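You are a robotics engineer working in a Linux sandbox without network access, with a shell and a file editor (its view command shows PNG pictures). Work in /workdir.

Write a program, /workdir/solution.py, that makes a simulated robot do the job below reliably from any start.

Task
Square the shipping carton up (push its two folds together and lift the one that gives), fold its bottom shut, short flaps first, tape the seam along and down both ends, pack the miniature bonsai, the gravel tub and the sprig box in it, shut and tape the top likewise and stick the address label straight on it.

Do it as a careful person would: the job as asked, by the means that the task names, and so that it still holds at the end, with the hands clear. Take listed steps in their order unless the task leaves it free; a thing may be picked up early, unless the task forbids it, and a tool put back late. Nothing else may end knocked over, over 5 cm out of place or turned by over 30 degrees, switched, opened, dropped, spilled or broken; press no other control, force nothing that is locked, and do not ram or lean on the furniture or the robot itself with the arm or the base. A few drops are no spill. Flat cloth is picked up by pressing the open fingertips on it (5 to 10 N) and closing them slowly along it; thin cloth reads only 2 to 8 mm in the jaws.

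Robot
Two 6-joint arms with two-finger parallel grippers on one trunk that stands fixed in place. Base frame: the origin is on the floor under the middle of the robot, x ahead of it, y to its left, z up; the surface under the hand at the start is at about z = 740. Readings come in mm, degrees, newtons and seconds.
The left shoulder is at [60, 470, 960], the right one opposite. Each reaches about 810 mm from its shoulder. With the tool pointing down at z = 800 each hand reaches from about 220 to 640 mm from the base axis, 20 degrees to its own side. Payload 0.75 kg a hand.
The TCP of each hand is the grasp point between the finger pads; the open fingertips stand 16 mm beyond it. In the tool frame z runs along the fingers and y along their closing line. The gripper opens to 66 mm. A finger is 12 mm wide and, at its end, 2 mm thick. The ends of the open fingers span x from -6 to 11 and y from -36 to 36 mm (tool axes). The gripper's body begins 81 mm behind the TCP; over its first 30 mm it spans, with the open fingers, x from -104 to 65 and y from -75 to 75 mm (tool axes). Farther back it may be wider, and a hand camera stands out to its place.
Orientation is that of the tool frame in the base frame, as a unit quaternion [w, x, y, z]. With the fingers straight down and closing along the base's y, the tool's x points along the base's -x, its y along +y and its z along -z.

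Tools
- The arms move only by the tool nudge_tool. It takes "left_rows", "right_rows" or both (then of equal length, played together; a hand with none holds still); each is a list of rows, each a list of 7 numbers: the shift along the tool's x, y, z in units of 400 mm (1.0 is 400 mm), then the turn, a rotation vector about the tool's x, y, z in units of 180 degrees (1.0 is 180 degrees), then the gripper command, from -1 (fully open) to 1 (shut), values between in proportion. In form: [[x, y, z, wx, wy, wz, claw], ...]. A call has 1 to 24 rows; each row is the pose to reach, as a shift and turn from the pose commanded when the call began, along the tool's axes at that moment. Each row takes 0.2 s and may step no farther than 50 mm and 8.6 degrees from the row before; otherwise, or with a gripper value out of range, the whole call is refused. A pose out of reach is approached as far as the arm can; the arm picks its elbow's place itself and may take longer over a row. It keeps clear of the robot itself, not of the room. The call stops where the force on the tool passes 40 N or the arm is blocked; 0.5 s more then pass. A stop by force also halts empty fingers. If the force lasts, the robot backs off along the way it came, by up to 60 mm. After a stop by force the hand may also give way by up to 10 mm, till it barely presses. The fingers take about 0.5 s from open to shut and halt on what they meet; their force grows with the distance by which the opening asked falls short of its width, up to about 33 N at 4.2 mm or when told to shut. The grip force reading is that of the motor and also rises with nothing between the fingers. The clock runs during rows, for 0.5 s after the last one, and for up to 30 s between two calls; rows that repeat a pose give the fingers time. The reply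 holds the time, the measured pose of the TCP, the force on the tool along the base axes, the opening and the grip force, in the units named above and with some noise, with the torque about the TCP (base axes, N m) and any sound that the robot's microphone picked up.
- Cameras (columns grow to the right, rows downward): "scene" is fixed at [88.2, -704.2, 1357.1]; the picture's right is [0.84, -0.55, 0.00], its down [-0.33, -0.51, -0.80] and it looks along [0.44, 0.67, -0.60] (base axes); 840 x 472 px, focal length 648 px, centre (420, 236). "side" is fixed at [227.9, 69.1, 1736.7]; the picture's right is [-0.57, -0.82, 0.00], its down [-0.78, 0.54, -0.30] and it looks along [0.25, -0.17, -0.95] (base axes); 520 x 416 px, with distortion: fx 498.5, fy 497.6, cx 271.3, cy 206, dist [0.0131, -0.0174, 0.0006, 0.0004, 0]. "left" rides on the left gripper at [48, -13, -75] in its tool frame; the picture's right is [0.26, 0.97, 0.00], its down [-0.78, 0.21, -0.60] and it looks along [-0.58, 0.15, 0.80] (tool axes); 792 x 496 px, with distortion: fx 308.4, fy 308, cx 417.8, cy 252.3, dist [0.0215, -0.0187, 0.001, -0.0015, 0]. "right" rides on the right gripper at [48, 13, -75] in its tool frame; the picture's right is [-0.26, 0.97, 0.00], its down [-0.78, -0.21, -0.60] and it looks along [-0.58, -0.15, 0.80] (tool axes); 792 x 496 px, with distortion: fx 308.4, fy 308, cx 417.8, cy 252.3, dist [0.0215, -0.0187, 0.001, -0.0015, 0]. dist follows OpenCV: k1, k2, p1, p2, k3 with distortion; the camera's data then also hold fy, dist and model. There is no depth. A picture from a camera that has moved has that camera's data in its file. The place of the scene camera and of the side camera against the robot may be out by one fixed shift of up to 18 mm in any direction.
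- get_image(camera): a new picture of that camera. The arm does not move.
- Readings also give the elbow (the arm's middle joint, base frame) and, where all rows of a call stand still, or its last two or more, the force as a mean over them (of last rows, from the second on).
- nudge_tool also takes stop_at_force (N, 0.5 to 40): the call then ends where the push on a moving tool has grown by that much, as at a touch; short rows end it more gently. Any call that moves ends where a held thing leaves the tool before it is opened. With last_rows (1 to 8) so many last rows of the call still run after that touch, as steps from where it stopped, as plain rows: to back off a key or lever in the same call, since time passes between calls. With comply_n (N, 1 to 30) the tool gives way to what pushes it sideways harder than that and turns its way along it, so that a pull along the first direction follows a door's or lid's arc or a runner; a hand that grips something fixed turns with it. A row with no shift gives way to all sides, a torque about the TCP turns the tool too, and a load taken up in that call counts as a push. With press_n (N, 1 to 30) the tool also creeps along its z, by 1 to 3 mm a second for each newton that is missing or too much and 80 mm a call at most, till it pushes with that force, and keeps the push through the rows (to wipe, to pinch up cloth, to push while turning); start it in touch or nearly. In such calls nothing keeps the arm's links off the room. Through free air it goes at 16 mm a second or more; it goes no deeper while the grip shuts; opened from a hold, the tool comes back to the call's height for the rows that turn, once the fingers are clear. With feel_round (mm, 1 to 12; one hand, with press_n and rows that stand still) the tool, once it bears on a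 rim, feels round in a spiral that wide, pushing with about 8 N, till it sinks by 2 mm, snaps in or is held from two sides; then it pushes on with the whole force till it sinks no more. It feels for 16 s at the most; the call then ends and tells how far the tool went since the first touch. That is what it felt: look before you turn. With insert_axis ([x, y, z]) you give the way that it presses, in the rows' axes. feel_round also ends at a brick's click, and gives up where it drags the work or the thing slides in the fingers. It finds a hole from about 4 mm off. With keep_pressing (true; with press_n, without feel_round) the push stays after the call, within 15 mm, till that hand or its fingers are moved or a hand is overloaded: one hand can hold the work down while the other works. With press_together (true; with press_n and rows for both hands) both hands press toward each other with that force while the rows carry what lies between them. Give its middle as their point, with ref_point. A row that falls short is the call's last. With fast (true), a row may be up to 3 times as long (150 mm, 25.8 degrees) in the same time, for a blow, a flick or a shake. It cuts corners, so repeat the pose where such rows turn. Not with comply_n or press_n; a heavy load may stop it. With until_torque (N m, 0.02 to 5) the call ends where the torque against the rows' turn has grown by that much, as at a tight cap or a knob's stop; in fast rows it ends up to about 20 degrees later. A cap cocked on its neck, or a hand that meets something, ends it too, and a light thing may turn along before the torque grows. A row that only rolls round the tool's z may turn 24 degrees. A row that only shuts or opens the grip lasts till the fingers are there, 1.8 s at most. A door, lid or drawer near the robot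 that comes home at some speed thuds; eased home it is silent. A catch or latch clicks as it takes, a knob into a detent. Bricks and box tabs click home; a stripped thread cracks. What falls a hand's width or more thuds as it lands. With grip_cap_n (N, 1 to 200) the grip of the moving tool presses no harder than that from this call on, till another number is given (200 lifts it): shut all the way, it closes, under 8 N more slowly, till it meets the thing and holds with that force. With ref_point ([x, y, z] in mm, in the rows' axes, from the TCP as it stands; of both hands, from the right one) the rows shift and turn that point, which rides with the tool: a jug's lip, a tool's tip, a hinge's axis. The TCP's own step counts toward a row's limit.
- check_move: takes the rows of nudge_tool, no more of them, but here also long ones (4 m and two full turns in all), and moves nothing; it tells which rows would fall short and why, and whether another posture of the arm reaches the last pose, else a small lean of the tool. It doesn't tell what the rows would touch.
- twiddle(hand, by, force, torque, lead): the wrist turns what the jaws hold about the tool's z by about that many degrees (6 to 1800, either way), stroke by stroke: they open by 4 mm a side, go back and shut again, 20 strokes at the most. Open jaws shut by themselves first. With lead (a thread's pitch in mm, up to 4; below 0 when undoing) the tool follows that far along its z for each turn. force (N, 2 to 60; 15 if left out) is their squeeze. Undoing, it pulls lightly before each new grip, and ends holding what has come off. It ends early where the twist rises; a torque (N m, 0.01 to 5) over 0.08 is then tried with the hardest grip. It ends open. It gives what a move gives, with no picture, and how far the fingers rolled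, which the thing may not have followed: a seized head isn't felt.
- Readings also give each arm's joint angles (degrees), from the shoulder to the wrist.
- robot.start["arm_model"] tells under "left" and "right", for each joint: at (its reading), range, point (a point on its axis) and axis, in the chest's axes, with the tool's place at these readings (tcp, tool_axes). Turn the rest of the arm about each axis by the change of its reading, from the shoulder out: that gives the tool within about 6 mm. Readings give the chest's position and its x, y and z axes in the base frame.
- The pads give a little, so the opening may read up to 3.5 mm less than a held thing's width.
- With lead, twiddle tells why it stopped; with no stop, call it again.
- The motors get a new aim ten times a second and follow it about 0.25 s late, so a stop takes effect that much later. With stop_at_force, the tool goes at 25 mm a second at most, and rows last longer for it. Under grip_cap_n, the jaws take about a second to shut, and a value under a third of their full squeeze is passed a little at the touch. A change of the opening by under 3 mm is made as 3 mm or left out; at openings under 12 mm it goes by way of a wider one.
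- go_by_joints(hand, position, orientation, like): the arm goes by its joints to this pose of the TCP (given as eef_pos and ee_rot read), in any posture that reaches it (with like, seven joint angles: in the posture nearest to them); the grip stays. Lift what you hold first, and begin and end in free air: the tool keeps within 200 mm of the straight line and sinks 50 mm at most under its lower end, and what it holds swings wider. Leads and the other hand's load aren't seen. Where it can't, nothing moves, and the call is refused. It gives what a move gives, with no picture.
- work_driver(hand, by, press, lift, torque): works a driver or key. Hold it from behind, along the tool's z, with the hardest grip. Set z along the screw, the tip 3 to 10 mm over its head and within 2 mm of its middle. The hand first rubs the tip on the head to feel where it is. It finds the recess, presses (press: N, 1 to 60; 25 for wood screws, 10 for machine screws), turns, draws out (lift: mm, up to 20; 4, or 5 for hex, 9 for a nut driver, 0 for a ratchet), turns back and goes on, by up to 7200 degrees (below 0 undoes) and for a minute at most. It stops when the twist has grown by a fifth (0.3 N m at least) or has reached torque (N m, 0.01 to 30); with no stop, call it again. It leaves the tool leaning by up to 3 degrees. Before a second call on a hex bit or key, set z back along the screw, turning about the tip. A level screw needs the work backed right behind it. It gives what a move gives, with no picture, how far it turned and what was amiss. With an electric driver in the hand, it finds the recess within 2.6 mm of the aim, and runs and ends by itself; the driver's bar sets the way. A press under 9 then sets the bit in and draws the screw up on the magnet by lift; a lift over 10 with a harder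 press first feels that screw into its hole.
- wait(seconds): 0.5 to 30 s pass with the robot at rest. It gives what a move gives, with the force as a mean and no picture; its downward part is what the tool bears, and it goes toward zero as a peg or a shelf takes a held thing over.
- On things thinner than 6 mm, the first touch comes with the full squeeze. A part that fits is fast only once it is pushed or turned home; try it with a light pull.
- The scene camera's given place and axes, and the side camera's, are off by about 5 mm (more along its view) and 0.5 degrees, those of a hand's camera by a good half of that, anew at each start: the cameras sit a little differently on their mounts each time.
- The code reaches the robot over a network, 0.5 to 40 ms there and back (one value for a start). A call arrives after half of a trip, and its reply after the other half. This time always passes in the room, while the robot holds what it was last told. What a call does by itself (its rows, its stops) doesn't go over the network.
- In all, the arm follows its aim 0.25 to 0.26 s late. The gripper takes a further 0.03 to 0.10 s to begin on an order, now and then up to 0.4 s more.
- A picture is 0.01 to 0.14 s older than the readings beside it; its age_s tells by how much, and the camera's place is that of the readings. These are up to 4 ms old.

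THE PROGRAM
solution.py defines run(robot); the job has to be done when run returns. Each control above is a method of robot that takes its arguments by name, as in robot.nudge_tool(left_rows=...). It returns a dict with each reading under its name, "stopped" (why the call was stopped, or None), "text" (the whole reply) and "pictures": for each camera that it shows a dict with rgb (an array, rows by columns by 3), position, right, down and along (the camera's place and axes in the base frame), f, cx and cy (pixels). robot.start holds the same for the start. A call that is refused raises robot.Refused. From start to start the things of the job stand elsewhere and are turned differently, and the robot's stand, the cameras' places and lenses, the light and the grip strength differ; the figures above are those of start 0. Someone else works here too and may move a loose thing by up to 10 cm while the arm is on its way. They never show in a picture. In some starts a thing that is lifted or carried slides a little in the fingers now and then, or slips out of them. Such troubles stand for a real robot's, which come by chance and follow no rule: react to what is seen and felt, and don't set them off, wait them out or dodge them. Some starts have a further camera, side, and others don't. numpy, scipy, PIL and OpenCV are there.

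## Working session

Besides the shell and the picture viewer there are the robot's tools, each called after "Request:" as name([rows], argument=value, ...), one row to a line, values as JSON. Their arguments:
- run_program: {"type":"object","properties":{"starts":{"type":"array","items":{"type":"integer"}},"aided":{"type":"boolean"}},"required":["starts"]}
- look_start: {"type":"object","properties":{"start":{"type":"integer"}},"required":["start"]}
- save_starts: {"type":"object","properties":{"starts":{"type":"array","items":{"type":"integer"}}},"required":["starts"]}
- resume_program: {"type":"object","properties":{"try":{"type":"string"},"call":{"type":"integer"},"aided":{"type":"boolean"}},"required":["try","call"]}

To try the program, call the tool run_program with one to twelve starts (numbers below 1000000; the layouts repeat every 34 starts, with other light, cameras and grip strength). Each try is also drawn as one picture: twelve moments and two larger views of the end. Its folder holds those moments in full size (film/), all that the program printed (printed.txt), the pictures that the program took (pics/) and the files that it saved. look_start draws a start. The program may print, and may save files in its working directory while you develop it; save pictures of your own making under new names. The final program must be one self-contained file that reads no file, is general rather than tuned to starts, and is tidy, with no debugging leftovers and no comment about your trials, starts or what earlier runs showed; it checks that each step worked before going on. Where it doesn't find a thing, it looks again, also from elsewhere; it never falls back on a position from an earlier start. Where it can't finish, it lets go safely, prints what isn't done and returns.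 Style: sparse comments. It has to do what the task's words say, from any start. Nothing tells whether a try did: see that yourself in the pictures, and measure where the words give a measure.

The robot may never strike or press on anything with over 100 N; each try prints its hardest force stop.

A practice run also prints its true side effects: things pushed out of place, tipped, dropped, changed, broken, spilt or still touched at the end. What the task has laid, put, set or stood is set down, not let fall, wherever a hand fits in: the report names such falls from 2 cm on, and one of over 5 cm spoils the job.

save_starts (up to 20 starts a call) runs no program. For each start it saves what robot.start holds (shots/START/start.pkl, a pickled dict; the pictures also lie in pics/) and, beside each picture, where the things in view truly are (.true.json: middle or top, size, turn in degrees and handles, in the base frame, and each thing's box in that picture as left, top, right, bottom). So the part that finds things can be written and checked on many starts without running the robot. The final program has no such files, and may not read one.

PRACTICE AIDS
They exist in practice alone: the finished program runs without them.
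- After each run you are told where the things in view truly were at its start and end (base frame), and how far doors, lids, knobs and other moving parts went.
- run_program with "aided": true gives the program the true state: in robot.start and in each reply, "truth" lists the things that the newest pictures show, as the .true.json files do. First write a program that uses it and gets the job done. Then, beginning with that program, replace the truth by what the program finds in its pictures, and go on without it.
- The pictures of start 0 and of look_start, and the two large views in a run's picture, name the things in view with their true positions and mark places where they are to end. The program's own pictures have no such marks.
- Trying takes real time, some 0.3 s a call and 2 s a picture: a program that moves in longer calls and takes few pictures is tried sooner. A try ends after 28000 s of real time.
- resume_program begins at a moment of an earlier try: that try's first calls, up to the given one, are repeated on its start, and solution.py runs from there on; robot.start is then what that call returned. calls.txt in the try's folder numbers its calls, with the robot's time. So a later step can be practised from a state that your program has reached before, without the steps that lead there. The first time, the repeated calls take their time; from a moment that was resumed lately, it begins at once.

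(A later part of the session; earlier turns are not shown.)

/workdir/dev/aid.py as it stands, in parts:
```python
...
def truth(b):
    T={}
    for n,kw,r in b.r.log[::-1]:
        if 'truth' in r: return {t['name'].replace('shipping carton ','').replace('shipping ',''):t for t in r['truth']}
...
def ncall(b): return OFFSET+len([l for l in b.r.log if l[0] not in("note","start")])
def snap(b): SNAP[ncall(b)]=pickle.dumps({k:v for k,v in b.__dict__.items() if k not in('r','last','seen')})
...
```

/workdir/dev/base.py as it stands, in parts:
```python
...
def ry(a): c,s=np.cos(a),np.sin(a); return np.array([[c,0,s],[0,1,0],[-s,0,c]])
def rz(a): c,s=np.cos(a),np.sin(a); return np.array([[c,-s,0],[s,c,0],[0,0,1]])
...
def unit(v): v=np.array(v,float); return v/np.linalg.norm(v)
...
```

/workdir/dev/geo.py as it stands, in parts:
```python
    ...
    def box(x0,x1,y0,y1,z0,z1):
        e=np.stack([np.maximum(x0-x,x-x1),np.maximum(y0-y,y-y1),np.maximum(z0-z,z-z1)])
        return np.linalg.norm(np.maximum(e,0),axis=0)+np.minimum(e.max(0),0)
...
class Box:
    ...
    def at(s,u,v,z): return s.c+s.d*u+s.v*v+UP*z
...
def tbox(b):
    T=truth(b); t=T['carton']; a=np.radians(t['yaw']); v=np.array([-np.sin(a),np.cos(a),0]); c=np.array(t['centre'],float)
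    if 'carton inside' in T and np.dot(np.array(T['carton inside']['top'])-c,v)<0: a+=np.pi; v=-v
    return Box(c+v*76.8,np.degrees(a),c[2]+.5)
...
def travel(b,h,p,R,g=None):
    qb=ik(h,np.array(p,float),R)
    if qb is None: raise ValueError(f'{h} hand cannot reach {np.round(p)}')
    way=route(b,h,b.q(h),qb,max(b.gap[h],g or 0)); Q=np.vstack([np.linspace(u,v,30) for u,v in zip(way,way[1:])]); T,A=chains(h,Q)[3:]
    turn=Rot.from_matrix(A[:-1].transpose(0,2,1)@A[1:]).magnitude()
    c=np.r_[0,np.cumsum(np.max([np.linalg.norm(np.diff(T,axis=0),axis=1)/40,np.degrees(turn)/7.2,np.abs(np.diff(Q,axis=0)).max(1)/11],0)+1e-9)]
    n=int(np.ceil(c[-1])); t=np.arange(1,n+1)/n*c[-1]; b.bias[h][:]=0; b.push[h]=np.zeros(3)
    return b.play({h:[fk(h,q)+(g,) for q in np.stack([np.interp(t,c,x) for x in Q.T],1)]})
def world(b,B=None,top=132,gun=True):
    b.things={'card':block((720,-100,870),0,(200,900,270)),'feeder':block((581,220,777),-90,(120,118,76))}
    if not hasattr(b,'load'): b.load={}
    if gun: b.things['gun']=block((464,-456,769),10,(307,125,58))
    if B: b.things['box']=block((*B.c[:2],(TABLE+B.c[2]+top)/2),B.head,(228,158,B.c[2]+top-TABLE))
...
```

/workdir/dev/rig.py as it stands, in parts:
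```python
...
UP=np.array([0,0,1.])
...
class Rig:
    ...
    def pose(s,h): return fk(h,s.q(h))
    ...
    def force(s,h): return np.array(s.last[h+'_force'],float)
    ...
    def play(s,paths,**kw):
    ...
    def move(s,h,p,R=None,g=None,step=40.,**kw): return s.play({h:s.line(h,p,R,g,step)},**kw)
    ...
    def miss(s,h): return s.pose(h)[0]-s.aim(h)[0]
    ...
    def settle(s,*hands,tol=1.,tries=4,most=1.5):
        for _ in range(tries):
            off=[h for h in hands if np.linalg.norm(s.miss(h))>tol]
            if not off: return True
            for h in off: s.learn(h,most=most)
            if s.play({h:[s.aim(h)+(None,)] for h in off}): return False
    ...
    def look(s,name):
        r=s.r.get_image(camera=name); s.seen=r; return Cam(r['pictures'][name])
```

Request:
resume_program(try="048_start7", call=197, aided=true)

```text
start 7: the program ran to its end; ended at 339 s after 55 calls; force stops 0; side effects: post carton back bottom is still touched; post carton front bottom is still touched; post gun is still touched; picture: runs/053_start7/film.png
truly, at the start (base frame, mm): shipping carton middle [450.0, -55.0, 742.0], turned -90.0 degrees; miniature bonsai middle [456.0, 315.0, 783.0], turned -162.0 degrees; shipping carton inside top [400.0, -55.0, 818.0], turned -90.0 degrees; gravel tub middle [312.0, 283.0, 771.0], turned 174.0 degrees; sprig box middle [315.0, 152.0, 757.0], turned -12.0 degrees; address label middle [555.0, 220.0, 815.0], turned -90.0 degrees; shipping carton front bottom flap middle [356.0, -55.0, 742.0], turned to 0.0 degrees (shut 90.0, open 0.0); shipping carton left bottom flap middle [360.0, -20.0, 748.0], turned to 0.0 degrees (shut 90.0, open 0.0); shipping carton back bottom flap middle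 [356.0, -205.0, 751.0], turned to 0.0 degrees (shut 90.0, open 0.0); shipping carton left wall middle [450.0, -20.0, 748.0], turned to 2.0 degrees (shut 90.0, open 0.0); shipping carton back wall middle [450.0, -205.0, 751.0], turned to 178.0 degrees (shut 90.0, open 0.0); label feeder middle [581.0, 220.0, 777.0], turned -90.0 degrees; shipping carton left top flap middle [540.0, -20.0, 748.0], turned to 0.0 degrees (shut 90.0, open 0.0); shipping carton front top flap middle [544.0, -55.0, 742.0], turned to 0.0 degrees (shut 90.0, open 0.0); shipping carton back top flap middle [544.0, -205.0, 751.0], turned to 0.0 degrees (shut 90.0, open 0.0); red tape gun middle [464.0, -456.0, 769.0], turned 10.0 degrees
truly, at the end (base frame, mm): shipping carton middle [293.0, -133.0, 871.0], turned -61.0 degrees; miniature bonsai middle [456.0, 315.0, 783.0], turned -162.0 degrees; shipping carton inside top [360.0, -96.0, 921.0], turned -61.0 degrees; gravel tub middle [312.0, 283.0, 771.0], turned 174.0 degrees; sprig box middle [266.0, 163.0, 757.0], turned -20.0 degrees; address label middle [555.0, 220.0, 815.0], turned -90.0 degrees; shipping carton left bottom flap middle [325.0, -32.0, 923.0], turned to 90.0 degrees (shut 90.0, open 0.0); shipping carton back bottom flap middle [394.0, -78.0, 927.0], turned to 90.3 degrees (shut 90.0, open 0.0); red tape gun middle [459.0, -454.0, 971.0], turned 11.0 degrees; shipping carton front bottom flap middle [326.0, -115.0, 926.0], turned to 90.3 degrees (shut 90.0, open 0.0); shipping carton left wall middle [306.0, 2.0, 871.0], turned to 89.8 degrees (shut 90.0, open 0.0); shipping carton back wall middle [428.0, -59.0, 871.0], turned to 90.2 degrees (shut 90.0, open 0.0); shipping carton right bottom flap middle [396.0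, -161.0, 923.0], turned to 90.0 degrees (shut 90.0, open 0.0); shipping carton left top flap middle [307.0, 2.0, 781.0], turned to 0.2 degrees (shut 90.0, open 0.0); shipping carton right wall middle [414.0, -194.0, 871.0], turned to 89.8 degrees (shut 90.0, open 0.0); shipping carton back top flap middle [427.0, -59.0, 778.0], turned to 1.1 degrees (shut 90.0, open 0.0)
truly, parts that move: shipping carton front bottom flap turns from 90 (shut) to 0 (open) degrees: 0 at the start, -1.3 to 90.3 on the way, 90.3 at the end; shipping carton left bottom flap turns from 90 (shut) to 0 (open) degrees: 0 at the start, 0 to 91.2 on the way, 90 at the end; shipping carton back bottom flap turns from 90 (shut) to 0 (open) degrees: 0 at the start, -1.4 to 90.4 on the way, 90.3 at the end; shipping carton left wall turns from 90 (shut) to 0 (open) degrees: 2 at the start, 2 to 91.6 on the way, 89.8 at the end; shipping carton back wall turns from 90 (shut) to 0 (open) degrees: 178 at the start, 88.3 to 178 on the way, 90.2 at the end; shipping carton left top flap turns from 90 (shut) to 0 (open) degrees: 0 at the start, -0.1 to 0.2 on the way, 0.2 at the end; shipping carton front top flap turns from 90 (shut) to 0 (open) degrees: 0 at the start, -8.3 to 18.7 on the way, 8.2 at the end; shipping carton back top flap turns from 90 (shut) to 0 (open) degrees: 0 at the start, -3.7 to 8.7 on the way, 1.1 at the end
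```

```bash
cd /workdir && ./last | sed 's/ft[01].. //;s/lt-0.1 //;s/rt0.1 //;s/lb[0-9.]* //;s/rb[0-9.]* //;s/rw[0-9.]* //'
```

```text
/workdir/runs/053_start7
set #204 l:434,-20,1027 e0,0,1 F2,-1,1 r:336,-129,1025 e0,0,0 F1,1,2 | kb-1.4 kt1.5 fb-1.3 lw87.4 C326,-124,871 y-53 t90 
a18 #208 l:416,-33,1018 e1,-1,3 F9,-4,9 r:353,-116,1012 e-1,-1,-2 F-3,-5,3 | kb12.1 kt0.3 fb8.5 lw87.6 C324,-125,872 y-53 t90 
[-2.  -1.5 -7.3] [ 2.   1.5 -1.7]
a36 #212 l:391,-49,995 e-8,-6,-7 F6,-5,5 r:370,-103,1008 e2,0,7 F-3,-6,9 | kb45.5 kt6.8 fb16.0 ft-4.5 lw87.7 C332,-119,871 y-53 t90 
[-2.  -1.5 -6. ] [ 2.   1.5 -4.8]
a64 #216 l:380,-56,972 e-1,-2,-2 F2,-3,4 r:371,-103,1009 e2,0,7 F-1,-5,9 | kb61.8 kt8.0 fb15.2 ft-5.2 lw87.7 C333,-118,871 y-53 t90 
[ 0.   0.  -4.7] [ 0.   0.  -4.8]
a90 #220 l:371,-41,944 e-12,-7,0 F-1,-4,2 r:371,-102,1010 e3,1,8 F0,-2,10 | kb81.9 kt8.4 fb8.5 ft-8.1 lw89.9 C341,-111,871 y-53 t90 
[ 0.   0.  -4.8] [ 0.   0.  -4.8]
a64 #224 l:346,-54,945 e-37,-20,1 F-5,-6,4 r:389,-89,973 e6,0,0 F5,1,20 | kb81.1 kt-1.7 fb54.5 ft12.1 lw91.5 C318,-128,870 y-53 t89 
[ 0.   0.  -4.8] [  0.    0.  -13.1]
a90 #228 l:341,-57,945 e-42,-24,0 F-5,-12,-2 r:386,-93,969 e21,-3,25 F8,1,37 | kb81.1 kt-3.7 fb54.9 ft15.7 lw91.6 C314,-132,869 y-53 t89 
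[ 0.   0.  -4.8] [  0.   0. -15.]
rel #231 l:405,-38,1055 e1,2,-2 F2,-1,-2 r:364,-106,1056 e0,1,-1 F1,1,-2 | kb53.1 kt0.4 fb48.7 ft8.5 lt0.2 lw89.2 C293,-133,871 y-61 t90 
over #237 l:328,-33,993 e0,0,0 F1,-2,2 r:421,-482,861 e-1,-1,0 F0,0,0 | kb53.1 fb48.7 ft8.5 lt0.2 lw89.2 C293,-133,871 y-61 t90 
{'left': array([-0., -0., -4.]), 'right': array([0., 0., 0.])}
hold #243 l:328,-34,947 e-1,-1,5 F0,-1,10 r:421,-482,860 e-1,-2,-1 F0,0,1 | kb90.3 fb90.1 ft8.2 lt0.2 lw89.8 C293,-133,871 y-61 t90 
gun #252 l:330,-33,947 e1,0,5 F-1,1,10 r:416,-476,981 e-6,5,-10 F0,-1,-7 | kb90.3 kt1.1 fb90.3 lt0.2 lw89.8 C293,-133,871 y-61 t90 
{'name': 'red tape gun', 'centre': [459.0, -454.0, 971.0], 'size': [307.0, 125.0, 58.0], 'yaw': 11.0, 'tilt': 10, 'foot_top_z': [914.0, 1028.0], 'handles': [[372.0, -488.0, 987.0]]} 21.8
```

```bash
cd /workdir
cat > dev/gun.py <<'E'
ROL=np.array([144,-50,0.])
def gun_in_hand(b):
    t=truth(b)['red tape gun']; p,R=b.pose('right'); a=rz(np.radians(t['yaw']))@ry(np.radians(t['tilt']))[:,0]; y=R[:,1]; a=unit(a-y*(a@y))
    G=np.stack([a,y,np.cross(a,y)],1); b.GP=G.T@(p-t['centre']); b.GR=G.T@R
    balls=np.array([(-130,-17,0,20),(-90,-17,0,20),(41,10,0,62),(100,-20,0,35),(140,-40,0,32)],float); balls[:,:3]=(balls[:,:3]-b.GP)@b.GR; b.load={'right':balls}
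def gunpose(b,B,u,z,psi,v=0.):
    f=np.radians(psi); P=-B.d; a=-(P*np.cos(f)+UP*np.sin(f)); bb=-P*np.sin(f)+UP*np.cos(f); G=np.stack([a,bb,np.cross(a,bb)],1)
    return B.at(u,v,z)+G@(b.GP-ROL),G@b.GR,None
def roller(b,B):
    p,R=b.pose('right'); x=p+R@b.GR.T@(ROL-b.GP)-B.c; return np.array([x@B.d,x@B.v,x[2]])
def G(b,B,tag,cams=('left','scene')):
    for c in cams: b.look(c)
    snap(b); T=truth(b); F=b.force('right'); c=T.get('carton'); g=T.get('red tape gun'); I=lambda x:','.join('%d'%round(v) for v in x)
    new={n:t for n,t in T.items() if 'tape' in n and 'gun' not in n or 'strip' in n}
    print(tag,'#%d'%ncall(b),'rol',I(roller(b,B)),'F',I([F@B.d,F@B.v,F[2]]),'L',I(b.force('left')),I(b.miss('left')),c and f"C{I(c['centre'])} y{c['yaw']:.0f} t{c['tilt']}",
      ' '.join('%.0f'%T[n]['now'] for n in T if n.startswith(('front','back')) and 'flap' in n),new or '',[l for l in b.last['text'].split('\n') if 'sound' in l or 'hear' in l or 'micro' in l] or '')
E
cat > dev/x_tape.py <<'E'
def main(b):
    b.look('scene'); gun_in_hand(b); B=tbox(b); print(b.GP,b.GR); world(b,B,60,False); top=57.2
    P=gunpose(b,B,155,top-50,120); travel(b,'right',*P); b.push['right']=UP*5; b.move('right',*P); b.settle('right',most=3); G(b,B,'near')
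    print(truth(b).get('red tape gun'))
    for u in(135,127,122,117): b.move('right',*gunpose(b,B,u,top-50,120),step=5); G(b,B,f'u{u}',['left'])
    G(b,B,'pressed',['scene','side'])
    for z in(-30,-10): b.move('right',*gunpose(b,B,119,top+z,120),step=4); G(b,B,f'z{z}')
    b.play({'right':[gunpose(b,B,113.5+7*np.cos(a),top+7*np.sin(a),120) for a in np.radians([0,20,40,60,80,90])]}); G(b,B,'corner')
    for u in(90,60,30): b.move('right',*gunpose(b,B,u,top+6,100+u/5),step=6); G(b,B,f'u{u}')
E
./mk dev/gun.py+dev/x_tape.py 053 252
```

```text
1,0,5 C293,-133,871 y-61 t90 90 90 1  
u90 #284 rol 89,1,70 F 0,-1,-7 L -1,1,10 1,0,5 C293,-133,871 y-61 t90 90 90 1  
u60 #287 rol 59,8,81 F 0,-1,-7 L -1,1,10 1,0,5 C293,-133,871 y-61 t90 90 90 1  
Traceback (most recent call last):
  File "/workdir/solution.py", line 183, in move
    def move(s,h,p,R=None,g=None,step=40.,**kw): return s.play({h:s.line(h,p,R,g,step)},**kw)
  File "/workdir/solution.py", line 143, in play
    for q,(_,_,g) in zip(s.joints(h,v),v):
  File "/workdir/solution.py", line 136, in joints
    if q is None or margin(q-s.dq[h])<0 or abs(q[4])<8: raise ValueError(f'{h} hand cannot reach {np.round(p)} {q}')
ValueError: right hand cannot reach [ 424. -214. 1105.] [ 30.1 -12.  108.4  19.3  35.7 178.4]
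```

Request:
resume_program(try="053_start7", call=252, aided=true)

```text
start 7: the program ran to its end; ended at 362 s after 34 calls; force stops 0; side effects: post carton back bottom is still touched; post carton front bottom is still touched; post gun is still touched; picture: runs/054_start7/film.png
truly, at the start (base frame, mm): shipping carton middle [450.0, -55.0, 742.0], turned -90.0 degrees; miniature bonsai middle [456.0, 315.0, 783.0], turned -162.0 degrees; shipping carton inside top [400.0, -55.0, 818.0], turned -90.0 degrees; gravel tub middle [312.0, 283.0, 771.0], turned 174.0 degrees; sprig box middle [315.0, 152.0, 757.0], turned -12.0 degrees; address label middle [555.0, 220.0, 815.0], turned -90.0 degrees; shipping carton front bottom flap middle [356.0, -55.0, 742.0], turned to 0.0 degrees (shut 90.0, open 0.0); shipping carton left bottom flap middle [360.0, -20.0, 748.0], turned to 0.0 degrees (shut 90.0, open 0.0); shipping carton back bottom flap middle [356.0, -205.0, 751.0], turned to 0.0 degrees (shut 90.0, open 0.0); shipping carton left wall middle [450.0, -20.0, 748.0], turned to 2.0 degrees (shut 90.0, open 0.0); shipping carton back wall middle [450.0, -205.0, 751.0], turned to 178.0 degrees (shut 90.0, open 0.0); label feeder middle [581.0, 220.0, 777.0], turned -90.0 degrees; shipping carton left top flap middle [540.0, -20.0, 748.0], turned to 0.0 degrees (shut 90.0, open 0.0); shipping carton front top flap middle [544.0, -55.0, 742.0], turned to 0.0 degrees (shut 90.0, open 0.0); shipping carton back top flap middle [544.0, -205.0, 751.0], turned to 0.0 degrees (shut 90.0, open 0.0); red tape gun middle [464.0, -456.0, 769.0], turned 10.0 degrees
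truly, at the end (base frame, mm): shipping carton middle [293.0, -133.0, 871.0], turned -61.0 degrees; miniature bonsai middle [456.0, 315.0, 783.0], turned -162.0 degrees; shipping carton inside top [360.0, -96.0, 921.0], turned -61.0 degrees; gravel tub middle [312.0, 283.0, 771.0], turned 174.0 degrees; sprig box middle [266.0, 163.0, 757.0], turned -20.0 degrees; address label middle [555.0, 220.0, 815.0], turned -90.0 degrees; shipping carton left bottom flap middle [324.0, -32.0, 923.0], turned to 90.0 degrees (shut 90.0, open 0.0); shipping carton back bottom flap middle [394.0, -78.0, 927.0], turned to 90.3 degrees (shut 90.0, open 0.0); red tape gun middle [438.0, -241.0, 1051.0], turned 113.0 degrees; shipping carton front bottom flap middle [326.0, -115.0, 926.0], turned to 90.3 degrees (shut 90.0, open 0.0); shipping carton left wall middle [306.0, 2.0, 871.0], turned to 89.8 degrees (shut 90.0, open 0.0); shipping carton back wall middle [428.0, -59.0, 871.0], turned to 90.2 degrees (shut 90.0, open 0.0); shipping carton right bottom flap middle [396.0, -161.0, 923.0], turned to 90.0 degrees (shut 90.0, open 0.0); shipping carton left top flap middle [307.0, 2.0, 781.0], turned to 0.2 degrees (shut 90.0, open 0.0); shipping carton right wall middle [414.0, -194.0, 871.0], turned to 89.8 degrees (shut 90.0, open 0.0); shipping carton back top flap middle [427.0, -59.0, 778.0], turned to 1.0 degrees (shut 90.0, open 0.0)
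truly, parts that move: shipping carton front bottom flap turns from 90 (shut) to 0 (open) degrees: 0 at the start, -1.3 to 90.3 on the way, 90.3 at the end; shipping carton left bottom flap turns from 90 (shut) to 0 (open) degrees: 0 at the start, 0 to 91.2 on the way, 90 at the end; shipping carton back bottom flap turns from 90 (shut) to 0 (open) degrees: 0 at the start, -1.4 to 90.4 on the way, 90.3 at the end; shipping carton left wall turns from 90 (shut) to 0 (open) degrees: 2 at the start, 2 to 91.6 on the way, 89.8 at the end; shipping carton back wall turns from 90 (shut) to 0 (open) degrees: 178 at the start, 88.3 to 178 on the way, 90.2 at the end; shipping carton left top flap turns from 90 (shut) to 0 (open) degrees: 0 at the start, -0.1 to 0.2 on the way, 0.2 at the end; shipping carton front top flap turns from 90 (shut) to 0 (open) degrees: 0 at the start, -8.3 to 18.7 on the way, 8.2 at the end; shipping carton back top flap turns from 90 (shut) to 0 (open) degrees: 0 at the start, -3.7 to 8.7 on the way, 1 at the end
```

```bash
cd /workdir && ./last; ./mo scene 4 330 330,0,600,280 -8:
```

```text
/workdir/runs/054_start7
[-47.6 -12.6   1.8] [[-0.7 -0.   0.7]
 [-0.   1.   0. ]
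 [-0.7 -0.  -0.7]]
near #261 rol 155,-1,8 F 0,-1,-4 L 0,0,12 1,0,5 C293,-133,871 y-61 t90 90 90 1  
{'name': 'red tape gun', 'centre': [488.0, -338.0, 975.0], 'size': [307.0, 125.0, 58.0], 'yaw': 116.0, 'tilt': 91, 'foot_top_z': [810.0, 1139.0], 'handles': [[502.0, -366.0, 1064.0]]}
u135 #263 rol 136,0,5 F 2,4,-3 L 0,1,10 1,0,5 C293,-133,871 y-61 t90 90 90 1  
u127 #265 rol 128,0,6 F 3,5,-4 L -1,0,10 1,0,5 C293,-133,871 y-61 t90 90 90 1  
u122 #267 rol 122,-1,6 F 2,5,-6 L -1,0,12 1,0,5 C293,-133,871 y-61 t90 90 90 1  
u117 #269 rol 122,1,6 F 3,4,-5 L 0,1,11 1,0,5 C293,-133,871 y-61 t90 90 90 1  
pressed #271 rol 122,1,6 F 3,4,-5 L 0,1,11 1,0,5 C293,-133,871 y-61 t90 90 90 1  
z-30 #274 rol 121,-1,24 F 1,1,-8 L -1,0,11 1,0,5 C293,-133,871 y-61 t90 90 90 1  
z-10 #277 rol 121,0,45 F 1,1,-7 L 0,0,10 1,0,5 C293,-133,871 y-61 t90 90 90 1  
corner #280 rol 115,0,63 F 3,3,-3 L 0,0,10 1,0,5 C293,-133,871 y-61 t90 90 90 1  
u90 #283 rol 87,2,70 F 2,3,0 L 0,0,10 1,0,5 C293,-133,871 y-61 t90 90 90 1  ['heard: rip']
u60 #286 rol 59,3,69 F 1,0,-5 L 0,0,11 1,0,5 C293,-133,871 y-61 t90 90 90 1  ['heard: rip']
Traceback (most recent call last):
  File "solution.py", line 183, in move
    def move(s,h,p,R=None,g=None,step=40.,**kw): return s.play({h:s.line(h,p,R,g,step)},**kw)
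                                                        ~~~~~~^^^^^^^^^^^^^^^^^^^^^^^^^^^^^^^
  File "solution.py", line 143, in play
    for q,(_,_,g) in zip(s.joints(h,v),v):
                         ~~~~~~~~^^^^^
  File "solution.py", line 136, in joints
    if q is None or margin(q-s.dq[h])<0 or abs(q[4])<8: raise ValueError(f'{h} hand cannot reach {np.round(p)} {q}')
                                                        ^^^^^^^^^^^^^^^^^^^^^^^^^^^^^^^^^^^^^^^^^^^^^^^^^^^^^^^^^^^^
ValueError: right hand cannot reach [ 424. -214. 1105.] [ 30.1 -12.1 108.5  19.3  35.7 178.4]
/workdir/runs/054_start7 8 (684, 1320, 3)
```

View /workdir/tmp/m.png

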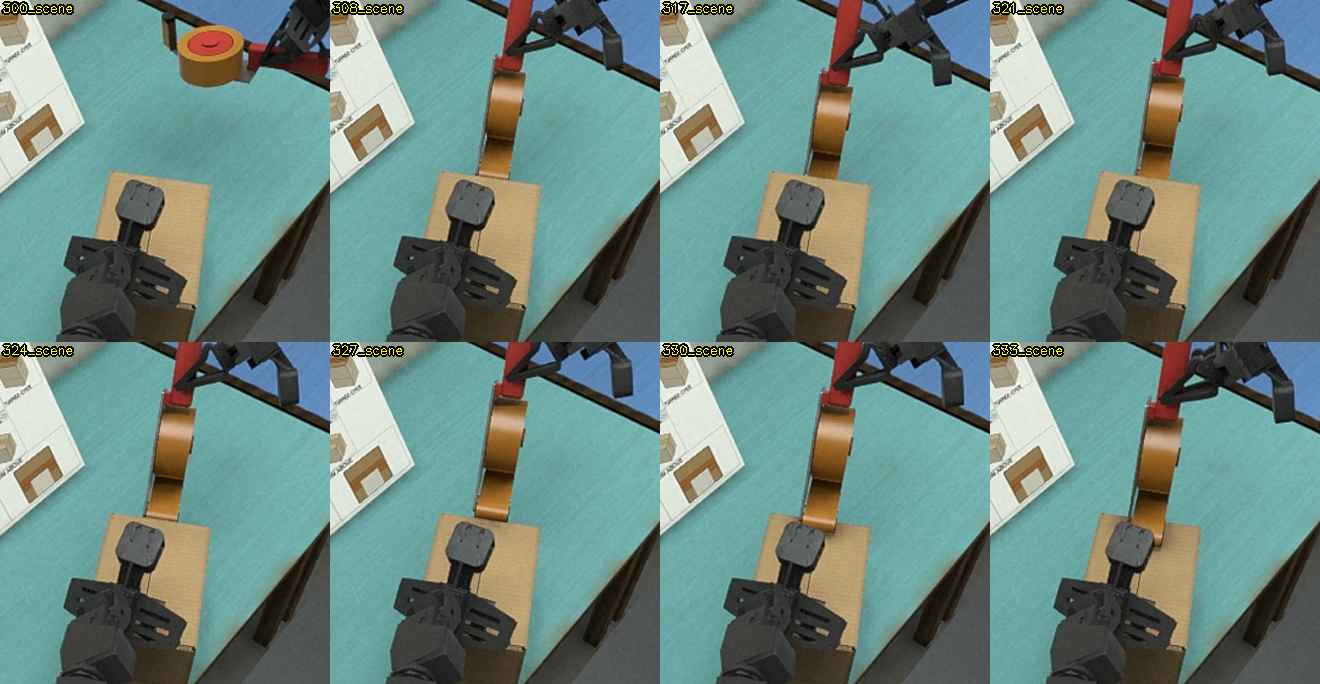

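```bash
cd /workdir && ls && ls dev runs | head -120
```

```text
__pycache__
dev
last
mk
mo
pics
runs
shots
solution.py
start0
tmp
dev:
aid.py
base.py
dry.py
geo.py
gun.py
kin.py
rig.py
rig_old.py
x_cal.py
x_fold.py
x_fr.py
x_gun.py
x_gun2.py
x_hull.py
x_ko.py
x_long.py
x_over.py
x_pen.py
x_short.py
x_sq.py
x_sq2.py
x_t.py
x_tape.py
x_up.py

runs:
003_start0
004_start1
004_start7
005_start7
006_start7
007_start7
008_start7
009_start7
010_start7
011_start7
012_start7
013_start7
014_start7
015_start7
016_start7
017_start7
018_start7
019_start7
020_start7
021_start7
022_start7
023_start7
024_start7
025_start7
026_start7
027_start7
028_start7
029_start7
030_start7
031_start7
032_start7
033_start7
034_start7
035_start7
036_start7
037_start7
038_start7
039_start7
040_start7
041_start7
042_start7
043_start7
044_start7
045_start7
046_start7
047_start7
048_start7
049_start7
050_start7
051_start7
052_start7
053_start7
054_start7
```

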